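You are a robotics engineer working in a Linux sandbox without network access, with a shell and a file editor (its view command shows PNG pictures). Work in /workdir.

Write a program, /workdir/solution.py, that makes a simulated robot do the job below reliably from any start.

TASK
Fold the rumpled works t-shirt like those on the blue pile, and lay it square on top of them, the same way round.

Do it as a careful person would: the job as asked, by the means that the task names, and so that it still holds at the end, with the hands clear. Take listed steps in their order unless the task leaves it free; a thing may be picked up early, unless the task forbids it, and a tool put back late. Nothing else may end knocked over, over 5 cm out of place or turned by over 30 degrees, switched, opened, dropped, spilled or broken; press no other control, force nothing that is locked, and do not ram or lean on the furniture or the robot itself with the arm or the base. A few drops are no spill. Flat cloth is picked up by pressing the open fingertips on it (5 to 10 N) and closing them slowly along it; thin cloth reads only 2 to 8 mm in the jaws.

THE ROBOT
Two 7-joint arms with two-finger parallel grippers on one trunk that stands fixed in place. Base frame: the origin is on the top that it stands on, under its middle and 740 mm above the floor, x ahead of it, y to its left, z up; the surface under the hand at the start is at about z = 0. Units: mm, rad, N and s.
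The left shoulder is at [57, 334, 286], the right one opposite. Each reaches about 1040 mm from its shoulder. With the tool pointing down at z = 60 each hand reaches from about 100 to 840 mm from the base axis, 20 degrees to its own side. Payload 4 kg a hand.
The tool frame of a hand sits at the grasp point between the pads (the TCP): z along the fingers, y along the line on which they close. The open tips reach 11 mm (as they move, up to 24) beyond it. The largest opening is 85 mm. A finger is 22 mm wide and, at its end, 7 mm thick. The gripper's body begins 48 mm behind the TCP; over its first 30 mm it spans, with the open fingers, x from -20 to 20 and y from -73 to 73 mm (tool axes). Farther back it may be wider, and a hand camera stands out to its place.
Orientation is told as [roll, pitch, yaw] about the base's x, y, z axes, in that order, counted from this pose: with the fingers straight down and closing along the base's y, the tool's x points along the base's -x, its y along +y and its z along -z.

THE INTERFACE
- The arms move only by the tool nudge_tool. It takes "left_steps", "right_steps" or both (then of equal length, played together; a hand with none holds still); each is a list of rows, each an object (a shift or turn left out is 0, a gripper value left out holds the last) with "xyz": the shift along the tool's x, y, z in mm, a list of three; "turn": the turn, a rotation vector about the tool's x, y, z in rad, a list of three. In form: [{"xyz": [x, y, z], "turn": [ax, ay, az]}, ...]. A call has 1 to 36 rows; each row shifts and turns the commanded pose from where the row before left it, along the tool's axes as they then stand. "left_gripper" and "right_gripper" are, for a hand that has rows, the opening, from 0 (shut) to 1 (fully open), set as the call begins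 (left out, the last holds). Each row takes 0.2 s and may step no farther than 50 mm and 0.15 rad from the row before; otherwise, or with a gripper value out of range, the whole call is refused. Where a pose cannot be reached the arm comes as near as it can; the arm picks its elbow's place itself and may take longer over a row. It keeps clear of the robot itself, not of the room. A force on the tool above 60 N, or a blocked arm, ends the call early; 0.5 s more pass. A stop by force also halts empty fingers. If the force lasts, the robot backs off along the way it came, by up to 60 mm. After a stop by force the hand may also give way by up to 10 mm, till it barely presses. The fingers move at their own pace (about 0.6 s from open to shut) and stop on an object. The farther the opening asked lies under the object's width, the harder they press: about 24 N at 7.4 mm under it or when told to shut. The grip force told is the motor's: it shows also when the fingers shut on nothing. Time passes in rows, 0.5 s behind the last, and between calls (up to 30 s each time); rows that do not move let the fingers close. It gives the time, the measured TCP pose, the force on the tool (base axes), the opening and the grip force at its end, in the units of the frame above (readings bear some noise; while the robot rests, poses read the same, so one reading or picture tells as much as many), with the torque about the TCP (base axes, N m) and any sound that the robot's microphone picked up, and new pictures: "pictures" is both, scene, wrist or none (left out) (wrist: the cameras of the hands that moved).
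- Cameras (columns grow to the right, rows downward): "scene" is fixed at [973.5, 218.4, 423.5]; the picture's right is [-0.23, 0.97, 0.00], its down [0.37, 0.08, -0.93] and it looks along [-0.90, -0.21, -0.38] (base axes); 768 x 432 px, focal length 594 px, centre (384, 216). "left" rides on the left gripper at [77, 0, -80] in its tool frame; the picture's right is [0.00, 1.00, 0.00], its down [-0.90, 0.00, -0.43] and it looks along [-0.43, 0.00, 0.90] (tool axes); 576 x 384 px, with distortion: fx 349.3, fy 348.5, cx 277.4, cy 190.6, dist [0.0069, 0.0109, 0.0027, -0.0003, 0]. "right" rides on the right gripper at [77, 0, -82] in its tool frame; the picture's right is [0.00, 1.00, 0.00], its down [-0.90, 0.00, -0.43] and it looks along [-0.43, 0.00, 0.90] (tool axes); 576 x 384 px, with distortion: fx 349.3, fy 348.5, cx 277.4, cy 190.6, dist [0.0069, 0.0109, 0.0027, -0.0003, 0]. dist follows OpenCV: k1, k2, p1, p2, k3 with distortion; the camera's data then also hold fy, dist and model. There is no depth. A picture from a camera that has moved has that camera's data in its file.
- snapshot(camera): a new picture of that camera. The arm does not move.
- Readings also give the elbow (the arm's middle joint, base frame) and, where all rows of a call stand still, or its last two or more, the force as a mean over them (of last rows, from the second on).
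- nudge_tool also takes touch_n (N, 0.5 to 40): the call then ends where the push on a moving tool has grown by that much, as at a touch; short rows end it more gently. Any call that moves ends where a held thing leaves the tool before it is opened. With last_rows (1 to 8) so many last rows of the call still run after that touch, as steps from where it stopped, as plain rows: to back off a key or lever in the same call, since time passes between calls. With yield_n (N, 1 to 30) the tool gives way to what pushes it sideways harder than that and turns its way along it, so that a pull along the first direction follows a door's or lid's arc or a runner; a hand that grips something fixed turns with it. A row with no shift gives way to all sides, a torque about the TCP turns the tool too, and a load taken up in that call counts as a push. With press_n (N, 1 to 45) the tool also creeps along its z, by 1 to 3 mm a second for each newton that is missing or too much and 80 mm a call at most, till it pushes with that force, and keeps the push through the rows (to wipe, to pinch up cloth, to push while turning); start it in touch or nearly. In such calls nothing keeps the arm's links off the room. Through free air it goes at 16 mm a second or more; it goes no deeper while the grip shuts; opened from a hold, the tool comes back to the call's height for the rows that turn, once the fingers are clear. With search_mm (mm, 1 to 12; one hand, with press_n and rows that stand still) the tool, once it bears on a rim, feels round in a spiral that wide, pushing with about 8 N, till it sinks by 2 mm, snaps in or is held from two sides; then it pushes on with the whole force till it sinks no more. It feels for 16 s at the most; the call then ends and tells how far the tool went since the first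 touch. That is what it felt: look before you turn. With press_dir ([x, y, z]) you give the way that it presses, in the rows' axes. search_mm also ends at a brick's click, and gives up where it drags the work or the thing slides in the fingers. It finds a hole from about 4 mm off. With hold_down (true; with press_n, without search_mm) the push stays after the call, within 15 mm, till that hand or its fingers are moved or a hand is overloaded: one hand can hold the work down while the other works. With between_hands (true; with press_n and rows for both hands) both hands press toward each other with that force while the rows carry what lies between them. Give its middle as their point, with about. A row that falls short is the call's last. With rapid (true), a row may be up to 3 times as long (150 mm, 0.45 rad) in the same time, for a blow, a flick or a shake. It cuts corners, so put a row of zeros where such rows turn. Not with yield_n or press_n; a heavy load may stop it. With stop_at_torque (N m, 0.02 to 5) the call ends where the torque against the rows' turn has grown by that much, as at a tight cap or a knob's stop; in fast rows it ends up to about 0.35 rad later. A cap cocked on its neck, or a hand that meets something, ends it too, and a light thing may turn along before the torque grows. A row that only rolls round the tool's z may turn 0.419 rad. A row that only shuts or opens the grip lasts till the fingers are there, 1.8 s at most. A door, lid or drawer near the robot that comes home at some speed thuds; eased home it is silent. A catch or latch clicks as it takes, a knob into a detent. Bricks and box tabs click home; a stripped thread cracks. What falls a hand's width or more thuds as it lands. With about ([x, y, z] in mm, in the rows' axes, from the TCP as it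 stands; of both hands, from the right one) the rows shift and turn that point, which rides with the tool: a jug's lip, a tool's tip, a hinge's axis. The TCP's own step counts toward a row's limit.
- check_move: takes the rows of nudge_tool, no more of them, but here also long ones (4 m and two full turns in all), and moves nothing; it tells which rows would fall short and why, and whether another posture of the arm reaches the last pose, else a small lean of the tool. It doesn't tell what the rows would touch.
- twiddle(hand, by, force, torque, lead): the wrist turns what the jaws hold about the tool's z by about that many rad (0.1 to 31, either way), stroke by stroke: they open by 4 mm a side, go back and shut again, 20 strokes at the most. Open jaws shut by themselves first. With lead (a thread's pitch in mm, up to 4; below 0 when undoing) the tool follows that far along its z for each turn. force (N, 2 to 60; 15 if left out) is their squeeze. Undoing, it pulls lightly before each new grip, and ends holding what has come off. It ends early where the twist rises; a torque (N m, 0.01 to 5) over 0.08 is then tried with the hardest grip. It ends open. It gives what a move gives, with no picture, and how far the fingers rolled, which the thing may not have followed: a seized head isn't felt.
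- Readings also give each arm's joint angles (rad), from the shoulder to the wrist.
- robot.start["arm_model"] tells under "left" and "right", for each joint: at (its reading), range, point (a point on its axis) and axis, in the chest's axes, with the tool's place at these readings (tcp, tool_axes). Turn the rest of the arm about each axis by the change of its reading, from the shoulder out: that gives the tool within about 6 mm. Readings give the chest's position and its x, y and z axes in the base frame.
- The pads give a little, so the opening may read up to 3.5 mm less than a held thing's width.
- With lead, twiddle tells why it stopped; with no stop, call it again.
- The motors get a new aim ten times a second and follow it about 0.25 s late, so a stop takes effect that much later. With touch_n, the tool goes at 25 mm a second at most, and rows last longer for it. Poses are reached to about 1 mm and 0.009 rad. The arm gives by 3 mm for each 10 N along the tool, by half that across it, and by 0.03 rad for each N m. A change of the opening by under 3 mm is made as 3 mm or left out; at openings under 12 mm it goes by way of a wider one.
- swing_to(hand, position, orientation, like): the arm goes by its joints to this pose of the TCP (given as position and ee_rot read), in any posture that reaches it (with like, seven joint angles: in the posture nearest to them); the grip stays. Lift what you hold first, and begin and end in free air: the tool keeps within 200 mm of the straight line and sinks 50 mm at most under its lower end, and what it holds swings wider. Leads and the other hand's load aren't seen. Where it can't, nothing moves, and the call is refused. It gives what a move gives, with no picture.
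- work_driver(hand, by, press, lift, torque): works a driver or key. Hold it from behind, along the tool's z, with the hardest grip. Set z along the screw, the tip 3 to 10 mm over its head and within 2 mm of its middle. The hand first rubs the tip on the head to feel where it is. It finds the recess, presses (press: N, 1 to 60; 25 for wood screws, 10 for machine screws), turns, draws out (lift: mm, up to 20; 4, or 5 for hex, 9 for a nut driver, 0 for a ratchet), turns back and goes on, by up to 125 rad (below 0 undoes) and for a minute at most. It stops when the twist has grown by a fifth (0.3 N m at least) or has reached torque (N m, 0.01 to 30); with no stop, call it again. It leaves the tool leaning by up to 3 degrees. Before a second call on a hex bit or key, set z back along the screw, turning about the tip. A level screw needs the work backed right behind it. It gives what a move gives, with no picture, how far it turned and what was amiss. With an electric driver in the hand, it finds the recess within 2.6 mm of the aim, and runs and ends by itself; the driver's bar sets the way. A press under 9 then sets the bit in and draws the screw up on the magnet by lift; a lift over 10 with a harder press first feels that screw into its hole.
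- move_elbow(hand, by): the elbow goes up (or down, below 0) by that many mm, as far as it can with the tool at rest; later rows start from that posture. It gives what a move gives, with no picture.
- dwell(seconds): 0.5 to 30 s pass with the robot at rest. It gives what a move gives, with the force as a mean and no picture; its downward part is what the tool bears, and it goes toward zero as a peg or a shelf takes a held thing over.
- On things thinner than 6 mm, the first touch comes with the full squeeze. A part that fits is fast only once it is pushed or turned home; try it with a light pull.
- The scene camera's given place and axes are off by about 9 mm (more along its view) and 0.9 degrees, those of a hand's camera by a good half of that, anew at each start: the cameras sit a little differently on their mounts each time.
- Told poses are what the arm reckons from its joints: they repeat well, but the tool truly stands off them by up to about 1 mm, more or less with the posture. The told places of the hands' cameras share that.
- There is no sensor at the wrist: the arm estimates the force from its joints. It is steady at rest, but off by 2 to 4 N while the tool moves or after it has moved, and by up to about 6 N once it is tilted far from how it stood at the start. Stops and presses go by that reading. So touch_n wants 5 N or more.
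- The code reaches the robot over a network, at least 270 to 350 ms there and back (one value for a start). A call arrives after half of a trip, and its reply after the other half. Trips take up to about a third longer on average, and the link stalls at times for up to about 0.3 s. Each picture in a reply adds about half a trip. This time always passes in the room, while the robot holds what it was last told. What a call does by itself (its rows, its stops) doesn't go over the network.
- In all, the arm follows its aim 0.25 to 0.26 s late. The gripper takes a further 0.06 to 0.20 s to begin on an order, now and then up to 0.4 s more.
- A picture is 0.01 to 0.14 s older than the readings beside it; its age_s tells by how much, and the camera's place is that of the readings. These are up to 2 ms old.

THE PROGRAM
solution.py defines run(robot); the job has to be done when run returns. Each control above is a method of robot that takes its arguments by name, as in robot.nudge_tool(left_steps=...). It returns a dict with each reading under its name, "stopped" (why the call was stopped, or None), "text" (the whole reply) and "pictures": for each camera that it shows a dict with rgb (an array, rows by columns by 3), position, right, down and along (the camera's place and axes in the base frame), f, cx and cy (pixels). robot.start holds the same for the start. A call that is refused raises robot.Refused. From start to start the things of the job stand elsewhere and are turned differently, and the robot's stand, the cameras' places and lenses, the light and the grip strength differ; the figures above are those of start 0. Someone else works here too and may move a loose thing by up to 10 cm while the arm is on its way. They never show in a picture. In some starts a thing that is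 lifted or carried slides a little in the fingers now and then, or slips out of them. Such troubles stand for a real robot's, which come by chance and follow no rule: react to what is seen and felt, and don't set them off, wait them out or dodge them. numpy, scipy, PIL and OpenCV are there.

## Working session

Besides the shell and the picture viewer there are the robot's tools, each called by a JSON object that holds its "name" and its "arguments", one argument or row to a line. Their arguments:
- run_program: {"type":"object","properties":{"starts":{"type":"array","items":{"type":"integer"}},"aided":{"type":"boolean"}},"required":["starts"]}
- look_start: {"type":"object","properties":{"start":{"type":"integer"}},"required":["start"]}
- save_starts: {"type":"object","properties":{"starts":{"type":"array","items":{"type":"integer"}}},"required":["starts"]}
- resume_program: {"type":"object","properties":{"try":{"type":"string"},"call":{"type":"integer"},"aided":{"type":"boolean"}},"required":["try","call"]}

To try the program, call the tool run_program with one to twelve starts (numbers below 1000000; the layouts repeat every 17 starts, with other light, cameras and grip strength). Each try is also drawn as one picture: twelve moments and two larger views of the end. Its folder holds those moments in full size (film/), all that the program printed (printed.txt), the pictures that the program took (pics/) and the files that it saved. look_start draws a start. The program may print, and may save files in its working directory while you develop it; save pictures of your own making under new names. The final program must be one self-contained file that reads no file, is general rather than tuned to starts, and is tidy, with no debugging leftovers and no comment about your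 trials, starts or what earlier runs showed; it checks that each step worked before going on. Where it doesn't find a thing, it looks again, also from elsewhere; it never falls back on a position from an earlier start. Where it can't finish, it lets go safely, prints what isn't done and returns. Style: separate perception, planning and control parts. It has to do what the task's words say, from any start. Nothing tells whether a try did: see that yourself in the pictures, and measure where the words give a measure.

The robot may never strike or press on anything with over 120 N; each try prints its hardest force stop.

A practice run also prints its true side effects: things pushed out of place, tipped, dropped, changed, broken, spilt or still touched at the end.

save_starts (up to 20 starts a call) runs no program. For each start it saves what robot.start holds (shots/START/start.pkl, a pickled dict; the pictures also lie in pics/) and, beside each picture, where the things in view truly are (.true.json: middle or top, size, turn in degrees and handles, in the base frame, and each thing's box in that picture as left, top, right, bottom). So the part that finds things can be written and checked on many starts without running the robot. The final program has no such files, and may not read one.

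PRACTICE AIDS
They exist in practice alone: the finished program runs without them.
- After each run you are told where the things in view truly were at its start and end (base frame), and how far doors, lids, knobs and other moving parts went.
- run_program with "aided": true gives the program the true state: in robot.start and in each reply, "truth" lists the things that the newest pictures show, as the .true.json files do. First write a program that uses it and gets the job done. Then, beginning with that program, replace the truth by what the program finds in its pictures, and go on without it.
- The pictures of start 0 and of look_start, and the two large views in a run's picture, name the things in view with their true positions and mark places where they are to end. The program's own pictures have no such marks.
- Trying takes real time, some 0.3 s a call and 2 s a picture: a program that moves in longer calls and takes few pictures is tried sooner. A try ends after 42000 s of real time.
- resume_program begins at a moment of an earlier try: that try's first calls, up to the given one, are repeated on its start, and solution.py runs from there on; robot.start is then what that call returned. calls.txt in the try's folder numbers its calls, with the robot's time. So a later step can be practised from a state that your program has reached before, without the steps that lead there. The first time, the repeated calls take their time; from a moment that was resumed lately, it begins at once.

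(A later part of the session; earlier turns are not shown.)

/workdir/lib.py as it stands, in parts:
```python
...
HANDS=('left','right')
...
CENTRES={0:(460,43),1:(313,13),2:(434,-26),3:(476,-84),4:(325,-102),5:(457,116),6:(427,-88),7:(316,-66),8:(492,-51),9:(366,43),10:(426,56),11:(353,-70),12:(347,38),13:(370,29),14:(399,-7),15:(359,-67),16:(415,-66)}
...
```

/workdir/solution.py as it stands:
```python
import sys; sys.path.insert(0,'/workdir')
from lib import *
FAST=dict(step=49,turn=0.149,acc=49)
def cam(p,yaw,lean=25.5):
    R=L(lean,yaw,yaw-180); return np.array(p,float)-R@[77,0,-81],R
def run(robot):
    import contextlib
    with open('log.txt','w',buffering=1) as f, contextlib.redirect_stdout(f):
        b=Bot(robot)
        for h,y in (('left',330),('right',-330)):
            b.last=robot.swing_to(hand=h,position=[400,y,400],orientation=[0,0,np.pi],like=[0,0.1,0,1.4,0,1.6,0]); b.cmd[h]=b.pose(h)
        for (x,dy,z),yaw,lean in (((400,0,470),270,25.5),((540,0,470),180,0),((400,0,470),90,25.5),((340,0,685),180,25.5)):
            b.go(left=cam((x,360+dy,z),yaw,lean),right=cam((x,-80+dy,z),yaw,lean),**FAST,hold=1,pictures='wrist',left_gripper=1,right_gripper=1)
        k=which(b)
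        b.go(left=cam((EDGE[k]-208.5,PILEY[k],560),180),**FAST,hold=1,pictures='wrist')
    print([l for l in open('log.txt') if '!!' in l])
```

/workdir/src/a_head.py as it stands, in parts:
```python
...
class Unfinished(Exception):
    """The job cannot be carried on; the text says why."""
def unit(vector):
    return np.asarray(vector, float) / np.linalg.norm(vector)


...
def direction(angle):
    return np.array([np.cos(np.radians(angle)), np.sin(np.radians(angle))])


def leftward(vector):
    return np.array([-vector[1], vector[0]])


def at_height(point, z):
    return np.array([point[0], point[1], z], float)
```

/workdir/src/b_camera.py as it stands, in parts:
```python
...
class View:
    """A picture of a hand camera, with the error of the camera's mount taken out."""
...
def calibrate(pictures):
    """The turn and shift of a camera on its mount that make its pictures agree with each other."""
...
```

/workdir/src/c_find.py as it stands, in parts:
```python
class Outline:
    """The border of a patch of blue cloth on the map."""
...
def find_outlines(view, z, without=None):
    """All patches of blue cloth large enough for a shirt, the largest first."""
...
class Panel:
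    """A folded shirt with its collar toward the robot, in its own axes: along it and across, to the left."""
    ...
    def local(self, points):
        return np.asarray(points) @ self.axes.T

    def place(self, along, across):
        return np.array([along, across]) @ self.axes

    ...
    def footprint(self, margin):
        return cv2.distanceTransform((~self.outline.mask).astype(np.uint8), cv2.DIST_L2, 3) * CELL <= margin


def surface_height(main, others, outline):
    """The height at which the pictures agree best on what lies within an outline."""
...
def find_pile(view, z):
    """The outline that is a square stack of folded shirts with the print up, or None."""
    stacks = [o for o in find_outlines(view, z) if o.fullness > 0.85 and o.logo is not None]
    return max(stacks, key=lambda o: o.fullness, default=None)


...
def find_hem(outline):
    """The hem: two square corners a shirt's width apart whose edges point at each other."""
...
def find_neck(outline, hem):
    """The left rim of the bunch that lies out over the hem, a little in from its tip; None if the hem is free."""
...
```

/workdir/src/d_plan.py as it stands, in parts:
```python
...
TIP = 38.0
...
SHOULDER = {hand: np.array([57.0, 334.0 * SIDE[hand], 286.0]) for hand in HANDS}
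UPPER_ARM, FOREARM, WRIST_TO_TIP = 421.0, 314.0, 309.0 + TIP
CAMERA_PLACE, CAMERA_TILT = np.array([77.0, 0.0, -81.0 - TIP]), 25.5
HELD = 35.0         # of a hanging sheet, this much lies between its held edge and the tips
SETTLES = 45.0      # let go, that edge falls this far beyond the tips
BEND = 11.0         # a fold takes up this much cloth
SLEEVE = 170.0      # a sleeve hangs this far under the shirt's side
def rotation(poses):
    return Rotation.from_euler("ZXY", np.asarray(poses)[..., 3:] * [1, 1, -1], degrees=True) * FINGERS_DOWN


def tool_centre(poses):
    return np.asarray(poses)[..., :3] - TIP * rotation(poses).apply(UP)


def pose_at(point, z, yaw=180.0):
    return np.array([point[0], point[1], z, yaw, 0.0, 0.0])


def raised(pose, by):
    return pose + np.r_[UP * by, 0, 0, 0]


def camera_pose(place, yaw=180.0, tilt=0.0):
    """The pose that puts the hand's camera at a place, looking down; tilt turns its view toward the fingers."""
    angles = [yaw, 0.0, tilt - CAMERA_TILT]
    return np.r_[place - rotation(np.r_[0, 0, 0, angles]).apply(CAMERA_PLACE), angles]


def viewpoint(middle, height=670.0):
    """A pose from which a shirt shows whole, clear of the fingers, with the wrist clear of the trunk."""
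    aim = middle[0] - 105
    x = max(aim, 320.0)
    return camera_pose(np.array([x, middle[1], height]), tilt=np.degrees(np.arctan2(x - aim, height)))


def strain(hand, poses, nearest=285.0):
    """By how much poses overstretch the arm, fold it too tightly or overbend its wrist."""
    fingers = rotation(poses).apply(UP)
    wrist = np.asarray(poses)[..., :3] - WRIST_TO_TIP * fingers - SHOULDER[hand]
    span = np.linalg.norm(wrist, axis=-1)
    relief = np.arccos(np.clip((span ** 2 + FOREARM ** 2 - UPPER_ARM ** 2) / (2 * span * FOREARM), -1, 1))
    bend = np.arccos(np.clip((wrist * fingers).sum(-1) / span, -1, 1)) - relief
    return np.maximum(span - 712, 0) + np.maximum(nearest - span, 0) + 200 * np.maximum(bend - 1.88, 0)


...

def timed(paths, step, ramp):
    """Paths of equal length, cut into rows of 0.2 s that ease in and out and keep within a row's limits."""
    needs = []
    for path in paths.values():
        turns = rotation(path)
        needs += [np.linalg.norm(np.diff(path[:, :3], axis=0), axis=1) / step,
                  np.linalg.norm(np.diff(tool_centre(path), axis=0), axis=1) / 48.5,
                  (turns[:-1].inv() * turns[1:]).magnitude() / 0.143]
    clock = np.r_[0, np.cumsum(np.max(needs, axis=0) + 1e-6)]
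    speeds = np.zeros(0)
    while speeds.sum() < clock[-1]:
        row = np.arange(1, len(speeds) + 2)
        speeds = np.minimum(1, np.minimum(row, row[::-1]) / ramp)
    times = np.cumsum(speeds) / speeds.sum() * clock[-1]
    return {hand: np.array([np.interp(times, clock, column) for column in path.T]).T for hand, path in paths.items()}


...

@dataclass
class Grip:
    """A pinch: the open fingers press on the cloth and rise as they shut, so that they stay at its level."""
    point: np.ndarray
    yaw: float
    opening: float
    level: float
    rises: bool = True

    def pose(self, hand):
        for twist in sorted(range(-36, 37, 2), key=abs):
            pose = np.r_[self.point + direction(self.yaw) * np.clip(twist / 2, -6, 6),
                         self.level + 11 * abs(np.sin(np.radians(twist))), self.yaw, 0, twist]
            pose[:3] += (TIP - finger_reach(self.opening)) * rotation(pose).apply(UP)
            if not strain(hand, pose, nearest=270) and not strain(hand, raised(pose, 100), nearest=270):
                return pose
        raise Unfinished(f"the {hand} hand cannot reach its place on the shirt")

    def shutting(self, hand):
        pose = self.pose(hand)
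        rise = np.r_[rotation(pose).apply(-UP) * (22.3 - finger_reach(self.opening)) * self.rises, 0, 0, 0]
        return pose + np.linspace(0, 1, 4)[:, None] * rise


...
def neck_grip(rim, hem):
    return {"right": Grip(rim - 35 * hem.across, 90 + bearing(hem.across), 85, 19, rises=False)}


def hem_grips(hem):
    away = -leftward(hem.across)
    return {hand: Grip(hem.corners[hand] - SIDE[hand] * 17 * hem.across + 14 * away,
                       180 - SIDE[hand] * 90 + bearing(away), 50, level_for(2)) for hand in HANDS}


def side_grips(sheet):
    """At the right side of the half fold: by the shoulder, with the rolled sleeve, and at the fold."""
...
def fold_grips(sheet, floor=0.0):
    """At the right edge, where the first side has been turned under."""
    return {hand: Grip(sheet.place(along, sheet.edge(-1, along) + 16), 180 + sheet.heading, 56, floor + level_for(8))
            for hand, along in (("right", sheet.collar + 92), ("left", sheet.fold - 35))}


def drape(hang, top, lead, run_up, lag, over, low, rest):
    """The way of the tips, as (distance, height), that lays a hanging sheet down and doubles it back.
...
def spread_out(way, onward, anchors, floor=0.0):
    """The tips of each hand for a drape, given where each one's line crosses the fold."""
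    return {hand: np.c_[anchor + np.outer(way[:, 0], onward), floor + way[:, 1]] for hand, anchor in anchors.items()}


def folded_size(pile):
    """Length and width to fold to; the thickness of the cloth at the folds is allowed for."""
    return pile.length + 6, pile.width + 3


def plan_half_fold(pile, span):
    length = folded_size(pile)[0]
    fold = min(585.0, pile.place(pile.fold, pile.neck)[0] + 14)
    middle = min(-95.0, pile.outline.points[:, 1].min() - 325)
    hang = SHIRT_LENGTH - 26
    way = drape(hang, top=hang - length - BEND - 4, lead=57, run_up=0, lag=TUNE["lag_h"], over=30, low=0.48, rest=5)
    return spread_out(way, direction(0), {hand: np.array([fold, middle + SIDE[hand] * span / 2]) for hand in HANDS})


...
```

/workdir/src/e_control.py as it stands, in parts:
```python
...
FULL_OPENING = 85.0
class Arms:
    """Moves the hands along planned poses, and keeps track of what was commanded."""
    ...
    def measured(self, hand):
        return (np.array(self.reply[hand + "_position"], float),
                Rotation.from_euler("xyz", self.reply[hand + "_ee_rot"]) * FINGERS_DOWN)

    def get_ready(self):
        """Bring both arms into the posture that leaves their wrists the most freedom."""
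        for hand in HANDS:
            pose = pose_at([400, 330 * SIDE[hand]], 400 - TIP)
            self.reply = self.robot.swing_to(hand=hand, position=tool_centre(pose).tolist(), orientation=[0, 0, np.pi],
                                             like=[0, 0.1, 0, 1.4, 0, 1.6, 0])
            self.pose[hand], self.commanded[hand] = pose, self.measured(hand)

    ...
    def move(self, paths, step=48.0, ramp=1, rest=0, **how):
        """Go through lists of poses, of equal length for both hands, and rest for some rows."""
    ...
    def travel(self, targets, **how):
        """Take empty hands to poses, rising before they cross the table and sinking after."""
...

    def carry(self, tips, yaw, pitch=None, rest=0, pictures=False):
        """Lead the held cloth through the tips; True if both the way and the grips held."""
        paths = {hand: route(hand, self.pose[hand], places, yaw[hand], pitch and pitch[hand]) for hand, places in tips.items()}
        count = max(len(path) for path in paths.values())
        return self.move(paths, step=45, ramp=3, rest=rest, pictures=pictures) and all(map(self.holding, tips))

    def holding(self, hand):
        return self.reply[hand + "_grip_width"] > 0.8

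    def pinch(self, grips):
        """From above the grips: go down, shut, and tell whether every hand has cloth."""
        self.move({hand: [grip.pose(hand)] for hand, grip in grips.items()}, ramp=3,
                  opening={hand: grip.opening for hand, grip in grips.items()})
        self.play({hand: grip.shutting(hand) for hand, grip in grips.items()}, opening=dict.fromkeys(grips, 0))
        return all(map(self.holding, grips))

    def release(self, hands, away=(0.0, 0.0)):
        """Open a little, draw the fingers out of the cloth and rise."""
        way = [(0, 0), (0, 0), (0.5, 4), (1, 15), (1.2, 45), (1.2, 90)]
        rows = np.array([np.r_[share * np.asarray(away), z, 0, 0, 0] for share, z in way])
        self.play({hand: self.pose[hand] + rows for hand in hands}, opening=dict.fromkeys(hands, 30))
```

```bash
cd /workdir && python3 - <<'EOF'
s=open('src/d_plan.py').read()
a=s.index('def strain('); b=s.index('def timed(')
s=s[:a]+'''def pointing(poses):
    yaw, pitch, twist = np.radians(np.asarray(poses)[..., 3:]).T
    ahead, aside = np.sin(twist), np.cos(twist) * np.sin(pitch)
    return np.stack([ahead * np.cos(yaw) - aside * np.sin(yaw), ahead * np.sin(yaw) + aside * np.cos(yaw),
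                     -np.cos(twist) * np.cos(pitch)], -1)


def strain(hand, poses, nearest=285.0):
    """By how much poses overstretch the arm, fold it too tightly or overbend its wrist."""
    fingers = pointing(poses)
    wrist = np.asarray(poses)[..., :3] - WRIST_TO_TIP * fingers - SHOULDER[hand]
    span = np.linalg.norm(wrist, axis=-1)
    relief = np.arccos(np.clip((span ** 2 + FOREARM ** 2 - UPPER_ARM ** 2) / (2 * span * FOREARM), -1, 1))
    bend = np.arccos(np.clip((wrist * fingers).sum(-1) / span, -1, 1)) - relief
    return np.maximum(span - 712, 0) + np.maximum(nearest - span, 0) + 200 * np.maximum(bend - 1.88, 0)


def leaned(hand, start, places, yaw, pitch):
    """Poses from a start through the places, leaning smoothly and no more than the arm's reach needs."""
    legs = np.linalg.norm(np.diff(np.vstack([start[:3], places]), axis=0), axis=1) + 5
    yaws = start[3] + (yaw - start[3]) * np.minimum(np.cumsum(legs) / min(legs.sum(), 500), 1)

    def poses(lean):
        return np.c_[places, yaws, lean.reshape(-1, 2)]

    def misfit(lean):
        tried = poses(lean)
        change = np.diff(np.vstack([start[4:], tried[:, 4:]]), axis=0) * np.sqrt(50 / legs)[:, None]
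        return np.r_[tried[:, 4] / 45, tried[:, 5] / 12, change.ravel() / 5, strain(hand, tried) / 2, tried[-1, 4] - pitch]

    sideways = ((places[:, :2] - SHOULDER[hand][:2]) * direction(yaws + 90).T).sum(1)
    guess = np.c_[np.degrees(np.arctan2(sideways, 500)), np.zeros(len(places))]
    return poses(least_squares(misfit, guess.ravel(), ftol=1e-4, max_nfev=80).x)


def routes(starts, tips, yaw, pitch):
    """For each hand the poses through its tips, in step with the other's, ending at a given yaw and pitch."""
    corners = {hand: np.vstack([starts[hand][:3], tips[hand]]) for hand in tips}
    legs = np.max([np.linalg.norm(np.diff(c, axis=0), axis=1) for c in corners.values()], axis=0)
    paths = {}
    for hand, c in corners.items():
        places = np.vstack([np.linspace(a, b, 2 + int(leg / 50))[1:] for a, b, leg in zip(c, c[1:], legs)])
        paths[hand] = leaned(hand, starts[hand], places, yaw[hand], pitch[hand])
    return paths


'''+s[b:]
s=s.replace('return np.asarray(poses)[..., :3] - TIP * rotation(poses).apply(UP)','return np.asarray(poses)[..., :3] - TIP * pointing(poses)')
s=s.replace('* rotation(pose).apply(UP)\n','* pointing(pose)\n').replace('rotation(pose).apply(-UP) *','-pointing(pose) *')
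s+='''
@dataclass
class Lay:
    """A sheet's way from the pinch: up till it hangs free, and then down in a drape."""
    lift: dict
    drape: dict
    away: np.ndarray


def plan_lay(grips, hoist, tips, yaw, pitch):
    starts = {hand: grip.shutting(hand)[-1] for hand, grip in grips.items()}
    ways = {hand: np.vstack([starts[hand][:3] + 60 * UP, hoist[hand], tips[hand]]) for hand in grips}
    paths = routes(starts, ways, yaw, pitch)
    hand = next(iter(grips))
    hanging = 1 + int(np.argmin(np.linalg.norm(paths[hand][:, :3] - tips[hand][0], axis=1)))
    return Lay({h: path[:hanging] for h, path in paths.items()}, {h: path[hanging:] for h, path in paths.items()},
               8 * unit((tips[hand][-1] - tips[hand][-2])[:2]))

'''
a=s.index('def plan_half_fold('); b=s.index('\n@dataclass\nclass Lay')
lay=s[b:]
s=s[:a]+lay.lstrip('\n')+'''
def plan_half_fold(grips, pile):
    length = folded_size(pile)[0]
    fold = min(585.0, pile.place(pile.fold, pile.neck)[0] + 14)
    middle = min(-95.0, pile.outline.points[:, 1].min() - 325)
    span = np.linalg.norm(grips["left"].point - grips["right"].point) - 3
    anchors = {hand: np.array([fold, middle + SIDE[hand] * span / 2]) for hand in HANDS}
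    hang = SHIRT_LENGTH - 26
    way = drape(hang, hang - length - BEND - 4, lead=57, run_up=0, lag=TUNE["lag_h"], over=30, low=0.48, rest=5)
    hoist = spread_out(np.array([(390 - fold, 365), (400 - fold, way[0, 1])]), direction(0), anchors)
    return plan_lay(grips, hoist, spread_out(way, direction(0), anchors), {"left": 90, "right": 270}, {"left": 0, "right": 0})


def peeling(grips, tips):
    """A point halfway up for each hand: the sheet is peeled off the table rather than dragged over it."""
    return {hand: at_height(grip.point + 0.4 * (tips[hand][0, :2] - grip.point), 0.55 * tips[hand][0, 2])
            for hand, grip in grips.items()}


def plan_first_side(sheet, grips, pile):
    flap = (sheet.width - folded_size(pile)[1]) / 2 - BEND
    hang = sheet.width - HELD
    top = hang - flap - BEND - 4
    fold = min(-195.0, pile.outline.points[:, 1].min() - 35 - SETTLES - top)
    way = drape(hang, top, lead=SLEEVE, run_up=TUNE["run_1"], lag=TUNE["lag_1"], over=10, low=0.48, rest=8)
    shift = min(sheet.place(sheet.fold, sheet.neck)[0], pile.place(pile.fold, pile.neck)[0] + 14) - sheet.fold
    anchors = {hand: np.array([sheet.local(grip.point)[0] + shift, fold]) for hand, grip in grips.items()}
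    tips = spread_out(way, direction(-90), anchors)
    return plan_lay(grips, peeling(grips, tips), tips, dict.fromkeys(HANDS, 180), dict.fromkeys(HANDS, 0))


def plan_last_drape(sheet, grips, pile):
    width = folded_size(pile)[1] / 2 + sheet.local(sheet.outline.logo)[1] - sheet.right
    way = drape(sheet.width - HELD, width - SETTLES, lead=SLEEVE, run_up=TUNE["run_2"], lag=TUNE["lag_2"], over=0,
                low=TUNE["low_2"], rest=TUNE["rest_2"])
    shift = (pile.collar + pile.fold - sheet.collar - sheet.fold) / 2
    anchors = {hand: pile.place(sheet.local(grip.point)[0] + shift, (pile.left + pile.right + width) / 2)
               for hand, grip in grips.items()}
    tips = spread_out(way, pile.axes[1], anchors, pile.z + 6)
    return plan_lay(grips, peeling(grips, tips), tips, dict.fromkeys(HANDS, 180 + pile.heading), dict.fromkeys(HANDS, -TUNE["pitch_2"]))


def plan_neck(grip, hem):
    start = grip.shutting("right")[-1]
    away = -leftward(hem.across)
    tips = [at_height(grip.point + away * by, z) for by, z in ((60, 92), (180, 127), (290, 85))]
    return routes({"right": start}, {"right": tips}, {"right": grip.yaw}, {"right": 0})

'''
open('src/d_plan.py','w').write(s)
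s=open('src/e_control.py').read()
a=s.index('    def carry('); b=s.index('    def holding(')
s=s[:a]+'''    def carry(self, paths, rest=0):
        """Lead held cloth through poses; True if the hands arrived and still hold it."""
        return self.move(paths, step=45, ramp=3, rest=rest) and all(map(self.holding, paths))

'''+s[b:]
open('src/e_control.py','w').write(s)
EOF
cat > src/f_job.py <<'EOF'

# ======================================================================================
# The job
# ======================================================================================

ATTEMPTS = 3
SURVEY_Y = {"left": 360.0, "right": -80.0}
SURVEY = ((400, 470, 270, 0), (540, 470, 180, CAMERA_TILT), (400, 470, 90, 0), (340, 685, 180, 0))
OPEN = dict.fromkeys(HANDS, FULL_OPENING)


class Job:
    def __init__(self, robot):
        self.arms = Arms(robot)
        self.mount = {}
        self.pile = None
        self.shirt_middle = np.array([400.0, 0.0])

    def view(self, hand):
        return View(self.arms.reply["pictures"][hand], self.mount[hand])

    def survey(self):
        """Look round with both hands, set their cameras right and find the pile."""
        pictures = {hand: [self.arms.reply["pictures"][hand]] for hand in HANDS}
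        self.arms.get_ready()
        for x, z, yaw, tilt in SURVEY:
            poses = {hand: [camera_pose(np.array([x, SURVEY_Y[hand], z]), yaw, tilt)] for hand in HANDS}
            self.arms.move(poses, rest=1, opening=OPEN, pictures=True)
            for hand in HANDS:
                pictures[hand].append(self.arms.reply["pictures"][hand])
        self.mount = {hand: calibrate(pictures[hand]) for hand in HANDS}
        outline = find_pile(self.view("left"), 30.0)
        for middle in ((430, 450), (430, 600), (520, 300)):
            self.arms.travel({"left": viewpoint(middle if outline is None else outline.middle)}, pictures=True)
            outline = find_pile(self.view("left"), 30.0)
            if outline is not None and outline.whole:
                others = [View(picture, self.mount["left"]) for picture in pictures["left"][1:]]
                z = surface_height(self.view("left"), others, outline)
                self.pile = Panel(find_pile(self.view("left"), z) or outline, z)
                return
        raise Unfinished("the pile of folded shirts was not found")

    def look(self, z):
        """The outline of the shirt on the table, seen whole; the pile is measured anew meanwhile."""
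        for elsewhere in ((400, 0), (400, -200), (520, -80), (330, -80)):
            above = {"left": viewpoint(self.pile.outline.middle), "right": viewpoint(self.shirt_middle)}
            self.arms.travel(above, opening=OPEN, pictures=True)
            pile = find_pile(self.view("left"), self.pile.z)
            if pile is not None and pile.whole:
                self.pile = Panel(pile, self.pile.z)
            outlines = find_outlines(self.view("right"), z, without=self.pile.footprint(12))
            if not outlines:
                self.shirt_middle = np.array(elsewhere, float)
                continue
            self.shirt_middle = (outlines[0].points.min(0) + outlines[0].points.max(0)) / 2
            if outlines[0].whole:
                return outlines[0]
        if not outlines:
            raise Unfinished("the shirt was not found")
        return outlines[0]

    def take(self, grips, outline, z, height=100):
        """Pinch the cloth; False, with the hands open, if it has been moved or a hand came up empty."""
        above = {hand: raised(grip.pose(hand), height) for hand, grip in grips.items()}
        self.arms.travel(above, opening=dict.fromkeys(grips, FULL_OPENING), pictures=True)
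        if not all(still_there(self.view(hand), outline, grip.point, z) for hand, grip in grips.items()):
            return False
        if self.arms.pinch(grips):
            return True
        self.arms.release(grips)
        return False

    def lay(self, lay):
        """Hang the pinched sheet up and drape it; if a hand loses it on the way up, it is put back."""
        pinched = dict(self.arms.pose)
        if not self.arms.carry(lay.lift, rest=3):
            self.arms.carry({hand: np.vstack([path[::-1], raised(pinched[hand], 15)]) for hand, path in lay.lift.items()})
            self.arms.release(HANDS)
            return False
        held = self.arms.carry(lay.drape)
        self.arms.release(HANDS, lay.away)
        return held

    def fold_in_half(self):
        for _ in range(2 * ATTEMPTS):
            outline = self.look(3.0)
            hem = find_hem(outline)
            if hem is None:
                raise Unfinished("the corners of the hem do not show")
            bunch = find_outlines(self.view("right"), 25.0, without=self.pile.footprint(12))[0]
            rim = find_neck(bunch, hem)
            if rim is not None:
                grips = neck_grip(rim, hem)
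                path = plan_neck(grips["right"], hem)
                if self.take(grips, bunch, 25.0, height=160):
                    self.arms.carry(path)
                    self.arms.release(["right"])
                continue
            grips = hem_grips(hem)
            lay = plan_half_fold(grips, self.pile)
            if self.take(grips, outline, 3.0) and self.lay(lay):
                self.shirt_middle = np.mean([path[-1, :2] for path in lay.drape.values()], axis=0) + [100, 0]
                return
        raise Unfinished("the shirt could not be hung up by its hem")

    def turn_first_side(self):
        for _ in range(ATTEMPTS):
            sheet = Panel(self.look(8.0), 8.0)
            if abs(sheet.length - folded_size(self.pile)[0]) > 60 or abs(sheet.width - SHIRT_WIDTH) > 70:
                raise Unfinished("the half fold did not come out square")
            grips = side_grips(sheet)
            lay = plan_first_side(sheet, grips, self.pile)
            if self.take(grips, sheet.outline, sheet.z) and self.lay(lay):
                self.shirt_middle = np.array([self.shirt_middle[0], lay.drape["left"][-1, 1] - 150])
                return
        raise Unfinished("the shirt could not be hung up by its side")

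    def lay_on_pile(self):
        for _ in range(ATTEMPTS):
            sheet = Panel(self.look(12.0), 12.0)
            if sheet.outline.logo is None:
                raise Unfinished("the shirt did not come to lie face up")
            grips = fold_grips(sheet)
            lay = plan_last_drape(sheet, grips, self.pile)
            if self.take(grips, sheet.outline, sheet.z) and self.lay(lay):
                return
        raise Unfinished("the shirt could not be laid on the pile")

    def inspect(self):
        above = {"left": viewpoint(self.pile.outline.middle), "right": pose_at([400, -100], 350)}
        self.arms.travel(above, opening=OPEN, pictures=True)

    def do(self):
        self.survey()
        self.fold_in_half()
        self.turn_first_side()
        self.lay_on_pile()
        self.inspect()


def run(robot):
    job = Job(robot)
    try:
        job.do()
    except (Unfinished, robot.Refused) as trouble:
        print("Not done: the shirt is not folded on the pile;", trouble)
EOF
cat > dev.py <<'EOF'

# ---------------- development only ----------------
import sys, time, contextlib, traceback, pickle
sys.path.insert(0,'/workdir')
import lib
np.set_printoptions(suppress=True, precision=1, linewidth=200)
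TUNE=dict(lag_h=99,run_1=110,lag_1=78,run_2=130,lag_2=70,low_2=0.38,rest_2=18,pitch_2=25)
exec(open('/workdir/variants.py').read()) if False else None
#VARIANTS
def _truth(reply):
    t=reply.get('truth'); t=t.get('things',t) if isinstance(t,dict) else t
    for u in t or []:
        if u['name']=='works t-shirt': return u
class Spy:
    def __init__(s,robot): s.r=robot; s.start=robot.start; s.Refused=robot.Refused; s.n=0
    def log(s,name,l,kw):
        s.n+=1; rows=len(kw.get('left_steps') or kw.get('right_steps') or [])
        who=[f.name for f in traceback.extract_stack()[:-2] if f.name in vars(Job) or f.name in vars(Arms)]
        print('%d %s[%d] t=%.1f %s'%(s.n,'.'.join(who[1:-1]),rows,l['t'],time.strftime('%H:%M:%S')),l['stopped'] or '',*['| %s %s F%d w%.1f e%s'%(h[0],np.round(l[h+'_position']).astype(int).tolist(),l[h+'_wrist_force'][2],l[h+'_grip_width'],np.round(l[h+'_elbow']).astype(int).tolist()) for h in HANDS])
        for k in l:
            if not (k.startswith('left_') or k.startswith('right_') or 'joints allow' in k or k in ('t','text','stopped','truth','pictures','chest position','chest axes','arm_model')): print('    !!',k,l[k])
        u=_truth(l)
        if u and kw.get('pictures'): print('      cloth',np.array(u['own_corners']).astype(int).tolist(),'neck',u['neck'],'top',u['top_z'],'c',u['centre'],'size',u.get('size'))
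        return l
    def nudge_tool(s,**kw): return s.log('nudge',s.r.nudge_tool(**kw),kw)
    def swing_to(s,**kw): return s.log('swing',s.r.swing_to(**kw),kw)
    def __getattr__(s,k): return getattr(s.r,k)
_Panel=Panel.__init__
def _panel(s,o,z):
    _Panel(s,o,z); lg=None if o.logo is None else s.local(o.logo)
    print('      panel z%.0f deg %.1f collar %.0f fold %.0f len %.0f left %.0f right %.0f w %.0f neck %.0f logo'%(z,s.heading,s.collar,s.fold,s.length,s.left,s.right,s.width,s.neck),lg,'full %.2f'%o.fullness,o.whole)
Panel.__init__=_panel
_still=still_there
def still_there(*a):
    r=_still(*a)
    if not r: print('      NOT STILL THERE',a[2])
    return r or TRUST
TRUST=True
_arr=Arms.arrived
def _arrived(s,h,poses):
    r=_arr(s,h,poses); p,R=s.measured(h); e=p-tool_centre(poses[-1]); a=np.degrees((rotation(poses[-1]).inv()*R).magnitude())
    if np.linalg.norm(e)>5 or a>2: print('      OFF',h,e,'%.1f deg'%a,poses[-1])
    return r
Arms.arrived=_arrived
_run=run
def run(robot):
    with open('log.txt','w',buffering=1) as f, contextlib.redirect_stdout(f):
        try:
            u=_truth(robot.start)
            if u:
                k=min(lib.CENTRES,key=lambda k:np.hypot(lib.CENTRES[k][0]-u['centre'][0],lib.CENTRES[k][1]-u['centre'][1])); TUNE.update(VARIANTS.get(k,{})); print('layout',k,VARIANTS.get(k))
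            _run(Spy(robot))
        except Exception: traceback.print_exc(file=f)
    L=open('log.txt').read().splitlines(); print(*[l[:160] for l in L if 'OFF' in l or '!!' in l or 'Not done' in l or 'Error' in l][-4:],L[-1][:200],sep='\n')
EOF
sed -i '/variants.py/d' dev.py
cat > air.py <<'EOF'

# air run: the cloth is never touched; later outlines are made up
VARIANTS={}
_play=Arms.play
def _airplay(s,rows,opening=None,pictures=False):
    rows={h:np.c_[p[:,:2],np.maximum(p[:,2],95),p[:,3:]] for h,p in rows.items()}
    return _play(s,rows,opening,pictures and (len(s.__dict__.setdefault('np',[]))<14) and not s.np.append(1))
Arms.play=_airplay
Arms.holding=lambda s,h:True
def fake(poly,logo=None):
    m=np.zeros(MAP.shape[:2],np.uint8); P=np.array(poly,float); cv2.fillPoly(m,[np.round(np.c_[(P[:,1]-MAP_Y[0])/CELL,(P[:,0]-MAP_X[0])/CELL]).astype(np.int32)],1)
    o=Outline(m,np.ones_like(m,bool),np.zeros(m.shape+(3,),np.uint8)); o.logo=logo; return o
def _do(s):
    s.survey(); A=s.arms
    def take(grips,h=100):
        A.travel({hand: raised(g.pose(hand),h) for hand,g in grips.items()}); A.pinch(grips); print('      grips',*[g.pose(hand) for hand,g in grips.items()])
    def fly(lay):
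        for part in (lay.lift,lay.drape):
            n=len(part['left'])
            for a in range(0,n,4): A.carry({h:p[a:a+4] for h,p in part.items()}); print('      pose',*[A.pose[h] for h in HANDS])
        A.release(HANDS,lay.away)
    def look(m): A.travel({"left": viewpoint(s.pile.outline.middle), "right": viewpoint(m)})
    o=s.look(3.); hem=find_hem(o); print('hem',hem,o.whole); bunch=find_outlines(s.view("right"),25.,without=s.pile.footprint(12))[0]; rim=find_neck(bunch,hem); print('rim',rim)
    g=neck_grip(rim,hem); A.travel({'right':raised(g['right'].pose('right'),160)},pictures=True); still_there(s.view('right'),bunch,g['right'].point,25.)
    A.pinch(g); A.carry(plan_neck(g['right'],hem)); A.release(['right']); look(s.shirt_middle)
    g=hem_grips(hem); A.travel({h:raised(x.pose(h),100) for h,x in g.items()},pictures=True,opening=OPEN); [still_there(s.view(h),o,g[h].point,3.) for h in HANDS]
    take(g); fly(plan_half_fold(g,s.pile))
    xf=min(585,s.pile.fold+8); xn=xf-362; look((xn+180,-95))
    sh=Panel(fake([(xn,-20),(xn+75,150),(xf,150),(xf,-340),(xf-80,-340),(xf-80,-385),(xn+130,-385),(xn+75,-340),(xn,-170)]),8.)
    g=side_grips(sh); take(g); fly(plan_first_side(sh,g,s.pile)); look((xn+180,0))
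    sh=Panel(fake([(xn,20),(xn+75,190),(xf,190),(xf,-195),(xn+35,-195),(xn,-130)],np.array([xn+240,-55.])),12.)
    g=fold_grips(sh); take(g); fly(plan_last_drape(sh,g,s.pile)); s.inspect()
Job.do=_do
EOF
cat > build.sh <<'EOF'
#!/bin/bash
# build.sh [extra files...]
cd /workdir; for f in src/?_*.py; do python3 -c "import sys; print(open('$f').read().strip()+'\n\n')"; done | python3 -c "import sys; print(sys.stdin.read().strip())" > solution.py
for f in "$@"; do cat $f >> solution.py; done
python3 -c "import ast; ast.parse(open('solution.py').read())"
EOF
chmod +x build.sh; ./build.sh dev.py air.py
cat > t_plan.py <<'EOF'
import time,sys
exec(open('solution.py').read())
def pile(E,PY):
    PX=E-208.5; return Panel(fake([(PX-178,PY+60),(PX-150,PY+139),(PX+178,PY+139),(PX+178,PY-138),(PX-150,PY-138),(PX-178,PY-60)],np.array([PX+61,PY])),30.)
def show(name,lay,v):
    out=[]
    for part in (lay.lift,lay.drape):
        r=timed({h:np.array(p) for h,p in part.items()},45,3); out.append(len(r['left']))
    print(name,'rows',out,'strain',[round(float(strain(h,np.vstack([lay.lift[h],lay.drape[h]])).max()),1) for h in HANDS])
    if v:
        for part in (lay.lift,lay.drape):
            for a,b in zip(part['left'],part['right']): print('   ',np.round(a).astype(int),np.round(b).astype(int))
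            print()
for E,PY in ((685,524),(585,524),(585,374),(685,374)):
    p=pile(E,PY); v=len(sys.argv)>1 and sys.argv[1]=='%d,%d'%(E,PY)
    u=direction(97); hem=Hem({'left':np.array([230,270.]),'right':np.array([230,270.])-490*u},u,490)
    t=time.time(); g=hem_grips(hem); show('H',plan_half_fold(g,p),v); print(time.time()-t)
    xf=min(585,p.fold+8); xn=xf-362
    sh=Panel(fake([(xn,-20),(xn+75,150),(xf,150),(xf,-340),(xf-80,-340),(xf-80,-385),(xn+130,-385),(xn+75,-340),(xn,-170)]),8.)
    g=side_grips(sh); show('G1',plan_first_side(sh,g,p),v)
    sh=Panel(fake([(xn,20),(xn+75,190),(xf,190),(xf,-195),(xn+35,-195),(xn,-130)],np.array([xn+240,-55.])),12.)
    g=fold_grips(sh); show('G2',plan_last_drape(sh,g,p),v)
EOF
python3 t_plan.py 685,524
```

```text
      panel z30 deg -0.0 collar 298 fold 654 len 356 left 664 right 386 w 278 neck 525 logo [537.5 524. ] full 0.99 True
H rows [22, 23] strain [0.2, 0.7]
    [245 266  20  97   4  17] [ 302 -198   15  277    1    0]
    [245 266  50  96   4  14] [ 302 -198   45  276    2    0]
    [263 249  89  95   2   9] [ 313 -213   85  275    3    0]
    [281 232 129  95   0   6] [ 324 -229  125  275    5    0]
    [299 216 168  94  -2   4] [ 335 -244  165  274    6    0]
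    [317 199 207  93  -5   3] [ 346 -260  205  273    8    0]
    [335 182 247  92  -7   2] [ 357 -275  245  273   10    0]
    [354 165 286  92  -9   1] [ 368 -291  285  272   11    0]
    [372 148 326  91 -12   1] [ 379 -306  325  271   13    0]
    [390 132 365  90 -15   0] [ 390 -322  365  270   16    0]
    [391 132 413  90 -17   0] [ 391 -322  413  270   18    0]
    [393 132 460  90 -21   0] [ 393 -322  460  270   21    0]
    [394 132 508  90 -24   0] [ 394 -322  508  270   24    0]
    [396 132 555  90 -28  -1] [ 396 -322  555  270   27    0]
    [397 132 603  90 -32  -1] [ 397 -322  603  270   31    0]
    [399 132 650  90 -36  -2] [ 399 -322  650  270   35    0]
    [400 132 698  90 -41  -3] [ 400 -322  698  270   39    0]
    [355 132 698  90 -42  -3] [ 355 -322  698  270   40    0]
    [310 132 698  90 -43  -4] [ 310 -322  698  270   42    0]
    [265 132 698  90 -45  -5] [ 265 -322  698  270   45    0]

    [300 132 663  90 -40  -3] [ 300 -322  663  270   40    0]
    [335 132 628  90 -36  -2] [ 335 -322  628  270   35    0]
    [370 132 593  90 -32  -1] [ 370 -322  593  270   31    0]
    [405 132 558  90 -28  -1] [ 405 -322  558  270   27    0]
    [440 132 523  90 -25  -1] [ 440 -322  523  270   24    0]
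    [475 132 488  90 -22   0] [ 475 -322  488  270   21    0]
    [510 132 453  90 -19   0] [ 510 -322  453  270   19    0]
    [545 132 418  90 -17   0] [ 545 -322  418  270   16    0]
    [580 132 383  90 -14   0] [ 580 -322  383  270   14    0]
    [615 132 348  90 -13   0] [ 615 -322  348  270   12    0]
    [608 132 311  90 -11   0] [ 608 -322  311  270   11    0]
    [600 132 274  90 -10   0] [ 600 -322  274  270    9    0]
    [565 132 245  90  -8   0] [ 565 -322  245  270    8    0]
    [531 132 215  90  -7   0] [ 531 -322  215  270    7    1]
    [496 132 186  90  -6   0] [ 496 -322  186  270    5    1]
    [461 132 156  90  -5   0] [ 461 -322  156  270    4    1]
    [427 132 127  90  -4   0] [ 427 -322  127  270    3    2]
    [400 132  96  90  -3   0] [ 400 -322   96  270    2    3]
    [374 132  66  90  -2   0] [ 374 -322   66  270    1    4]
    [347 132  35  90  -1   0] [ 347 -322   35  270    0    6]
    [321 132   5  90   0   0] [ 321 -322    5  270   -1    9]

0.14075970649719238
      panel z8 deg -0.0 collar 222 fold 586 len 364 left 150 right -340 w 490 neck -95 logo None full 0.90 True
G1 rows [19, 23] strain [0.2, 0.2]
    [ 362 -344   22  180    1  -16] [ 558 -327   17  180   -1    0]
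    [ 362 -344   52  180    2  -12] [ 558 -327   47  180   -3    0]
    [ 360 -319   94  180    3   -8] [ 558 -303   89  180   -5    0]
    [ 358 -294  135  180    5   -5] [ 558 -278  132  180   -7    0]
    [ 357 -268  177  180    6   -3] [ 558 -254  174  180   -9    0]
    [ 355 -243  219  180    7   -2] [ 558 -229  216  180  -12    0]
    [ 353 -217  260  180    9   -1] [ 558 -205  259  180  -14    0]
    [ 352 -192  302  180   10   -1] [ 558 -180  301  180  -17    0]
    [ 350 -166  344  180   12   -1] [ 558 -156  344  180  -20    0]
    [ 350 -133  379  180   14   -1] [ 558 -124  379  180  -23   -1]
    [ 350 -100  414  180   16   -1] [558 -92 414 180 -26  -1]
    [350 -66 449 180  18  -1] [558 -60 449 180 -30  -1]
    [350 -33 484 180  21  -1] [558 -28 484 180 -34  -2]
    [350   0 520 180  23  -2] [558   4 520 180 -39  -3]
    [350  34 555 180  26  -2] [558  36 555 180 -44  -5]
    [350  67 590 180  30  -4] [558  68 590 180 -49  -8]
    [350 100 625 180  34  -5] [558 100 625 180 -54 -10]

    [350  64 625 180  33  -5] [558  64 625 180 -54  -9]
    [350  27 625 180  33  -4] [558  27 625 180 -53  -9]
    [350 -10 625 180  32  -4] [558 -10 625 180 -51  -9]
    [350 -42 592 180  29  -3] [558 -42 592 180 -47  -7]
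    [350 -75 560 180  26  -2] [558 -75 560 180 -42  -5]
    [ 350 -107  527  180   23   -1] [ 558 -107  527  180  -37   -3]
    [ 350 -140  495  180   21   -1] [ 558 -140  495  180  -33   -2]
    [ 350 -172  462  180   18   -1] [ 558 -172  462  180  -29   -1]
    [ 350 -205  429  180   16    0] [ 558 -205  429  180  -25   -1]
    [ 350 -198  393  180   15    0] [ 558 -198  393  180  -23   -1]
    [ 350 -190  356  180   13    0] [ 558 -190  356  180  -20    0]
    [ 350 -156  325  180   11    0] [ 558 -156  325  180  -18    0]
    [ 350 -122  293  180   10    0] [ 558 -122  293  180  -15    0]
    [350 -89 261 180   8   0] [558 -89 261 180 -13   0]
    [350 -55 230 180   7   0] [558 -55 230 180 -11   0]
    [350 -21 198 180   6   0] [558 -21 198 180  -9   0]
    [350  13 166 180   5   0] [558  13 166 180  -7   0]
    [350  41 135 180   4   0] [558  41 135 180  -6   0]
    [350  68 103 180   3   0] [558  68 103 180  -4   0]
    [350  96  71 180   2   0] [558  96  71 180  -3   0]
    [350 124  40 180   1   0] [558 124  40 180  -1   0]
    [350 151   8 180   0   0] [558 151   8 180   0   0]

      panel z12 deg -0.0 collar 222 fold 586 len 364 left 190 right -196 w 386 neck -52 logo [463. -55.] full 0.96 True
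G2 rows [19, 20] strain [0.3, 1.9]
    [ 556 -180   22  180    0   -4] [ 314 -180   20  180   -1    0]
    [ 556 -180   52  180    0   -3] [ 314 -180   50  180   -2    0]
    [ 559 -150   88  180    0   -2] [ 318 -150   87  180   -4    0]
    [ 563 -121  124  180    0   -2] [ 322 -121  124  180   -6    0]
    [566 -91 161 180   0  -1] [326 -91 160 180  -8   0]
    [569 -62 197 180   0  -1] [330 -62 197 180 -10   0]
    [573 -32 234 180   0  -1] [335 -32 233 180 -12   0]
    [576  -3 270 180   0  -1] [339  -3 270 180 -14   0]
    [580  27 306 180  -1  -2] [343  27 306 180 -16   0]
    [585  61 334 180  -1  -3] [348  61 334 180 -19   0]
    [589  95 362 180  -2  -4] [352  95 362 180 -21   0]
    [594 130 390 180  -2  -6] [357 130 390 180 -24   0]
    [599 164 418 180  -3  -8] [362 164 418 180 -28   0]
    [604 199 446 180  -4 -11] [367 199 446 180 -31   0]
    [609 233 473 180  -6 -14] [372 233 473 180 -35  -1]
    [613 267 501 180  -8 -18] [376 267 501 180 -40  -1]
    [618 302 529 180 -11 -22] [381 302 529 180 -45  -1]
    [623 336 557 180 -15 -26] [386 336 557 180 -50  -2]

    [623 380 557 180 -18 -25] [386 380 557 180 -55  -3]
    [623 423 557 180 -21 -23] [386 423 557 180 -59  -3]
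    [623 466 557 180 -24 -22] [386 466 557 180 -64  -4]
    [623 500 524 180 -24 -17] [386 500 524 180 -66  -4]
    [623 533 490 180 -24 -13] [386 533 490 180 -68  -4]
    [623 566 457 180 -23  -9] [386 566 457 180 -71  -5]
    [623 599 424 180 -22  -6] [386 599 424 180 -75  -6]
    [623 633 391 180 -21  -4] [386 633 391 180 -80  -9]
    [623 666 358 180 -20  -3] [386 666 358 180 -87 -13]
    [623 658 320 180 -19  -2] [386 658 320 180 -81 -11]
    [623 651 282 180 -19  -1] [386 651 282 180 -76  -9]
    [623 625 251 180 -19  -1] [386 625 251 180 -68  -6]
    [623 600 220 180 -19   0] [386 600 220 180 -60  -4]
    [623 575 189 180 -19   0] [386 575 189 180 -53  -3]
    [623 549 157 180 -20   0] [386 549 157 180 -47  -2]
    [623 524 126 180 -21   0] [386 524 126 180 -41  -2]
    [623 492 102 180 -22   0] [386 492 102 180 -36  -1]
    [623 461  78 180 -23   0] [386 461  78 180 -30  -1]
    [623 429  54 180 -25   0] [386 429  54 180 -25  -1]

      panel z30 deg -0.0 collar 198 fold 554 len 356 left 664 right 386 w 278 neck 525 logo [437.5 524. ] full 0.99 True
H rows [22, 23] strain [0.2, 0.7]
0.2578115463256836
      panel z8 deg -0.0 collar 200 fold 562 len 362 left 150 right -340 w 490 neck -95 logo None full 0.90 True
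G1 rows [19, 23] strain [0.2, 0.2]
      panel z12 deg -0.0 collar 200 fold 562 len 362 left 190 right -196 w 386 neck -52 logo [440. -55.] full 0.96 True
G2 rows [19, 20] strain [0.2, 0.6]
      panel z30 deg -0.0 collar 198 fold 554 len 356 left 512 right 236 w 276 neck 374 logo [437.5 374. ] full 0.99 True
H rows [22, 23] strain [0.2, 0.7]
0.25450706481933594
      panel z8 deg -0.0 collar 200 fold 562 len 362 left 150 right -340 w 490 neck -95 logo None full 0.90 True
G1 rows [19, 23] strain [0.2, 0.2]
      panel z12 deg -0.0 collar 200 fold 562 len 362 left 190 right -196 w 386 neck -52 logo [440. -55.] full 0.96 True
G2 rows [17, 20] strain [0.2, 0.2]
      panel z30 deg -0.0 collar 298 fold 654 len 356 left 512 right 236 w 276 neck 374 logo [537.5 374. ] full 0.99 True
H rows [22, 23] strain [0.2, 0.7]
0.1484534740447998
      panel z8 deg -0.0 collar 222 fold 586 len 364 left 150 right -340 w 490 neck -95 logo None full 0.90 True
G1 rows [19, 23] strain [0.2, 0.2]
      panel z12 deg -0.0 collar 222 fold 586 len 364 left 190 right -196 w 386 neck -52 logo [463. -55.] full 0.96 True
G2 rows [17, 20] strain [0.3, 0.2]
```

```bash
cd /workdir && python3 - <<'EOF'
s=open('src/d_plan.py').read()
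s=s.replace('min(-95.0, pile.outline.points[:, 1].min() - 325)','min(-50.0, pile.outline.points[:, 1].min() - 305)')
s=s.replace('strain(hand, tried) / 2, tried[-1, 4] - pitch]','strain(hand, tried) / 2,\n                     (tried[-1, 4] - pitch) / 4]')
s=s.replace('def strain(hand, poses, nearest=285.0):','def strain(hand, poses, leeway=0.0):').replace('np.maximum(span - 712, 0) + np.maximum(nearest - span, 0)','np.maximum(np.abs(span - 498) - 214 - leeway, 0)')
s=s.replace('if not strain(hand, pose, nearest=270) and not strain(hand, raised(pose, 100), nearest=270):','if not strain(hand, pose, leeway=10):')
s=s.replace('''    def shutting(self, hand):''','''    def above(self, hand, height):
        pose = raised(self.pose(hand), height)
        return leaned(hand, pose, pose[None, :3], pose[3], pose[4])[0]

    def shutting(self, hand):''')
open('src/d_plan.py','w').write(s)
s=open('src/f_job.py').read()
s=s.replace('raised(grip.pose(hand), height) for','grip.above(hand, height) for')
open('src/f_job.py','w').write(s)
s=open('air.py').read()
s=s.replace("raised(g.pose(hand),h)","g.above(hand,h)").replace("raised(g['right'].pose('right'),160)","g['right'].above('right',160)").replace("raised(x.pose(h),100)","x.above(h,100)")
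s=s.replace("look((xn+180,-95))","m=min(-50,s.pile.right-312); look((xn+180,m))").replace("sh=Panel(fake([(xn,-20),(xn+75,150),(xf,150),(xf,-340),(xf-80,-340),(xf-80,-385),(xn+130,-385),(xn+75,-340),(xn,-170)]),8.)","sh=Panel(fake(np.array([(xn,-20),(xn+75,150),(xf,150),(xf,-340),(xf-80,-340),(xf-80,-385),(xn+130,-385),(xn+75,-340),(xn,-170)])+[0,m+95]),8.)")
open('air.py','w').write(s)
EOF
./build.sh dev.py air.py && python3 t_plan.py | grep rows
```

```text
H rows [22, 23] strain [0.2, 0.2]
G1 rows [19, 23] strain [0.2, 0.2]
G2 rows [19, 20] strain [0.3, 1.9]
H rows [22, 23] strain [0.2, 0.3]
G1 rows [19, 23] strain [0.2, 0.2]
G2 rows [19, 20] strain [0.2, 0.6]
H rows [22, 23] strain [0.2, 0.3]
G1 rows [19, 23] strain [0.2, 0.2]
G2 rows [17, 20] strain [0.2, 0.2]
H rows [22, 23] strain [0.2, 0.2]
G1 rows [19, 23] strain [0.2, 0.2]
G2 rows [17, 20] strain [0.3, 0.2]
```

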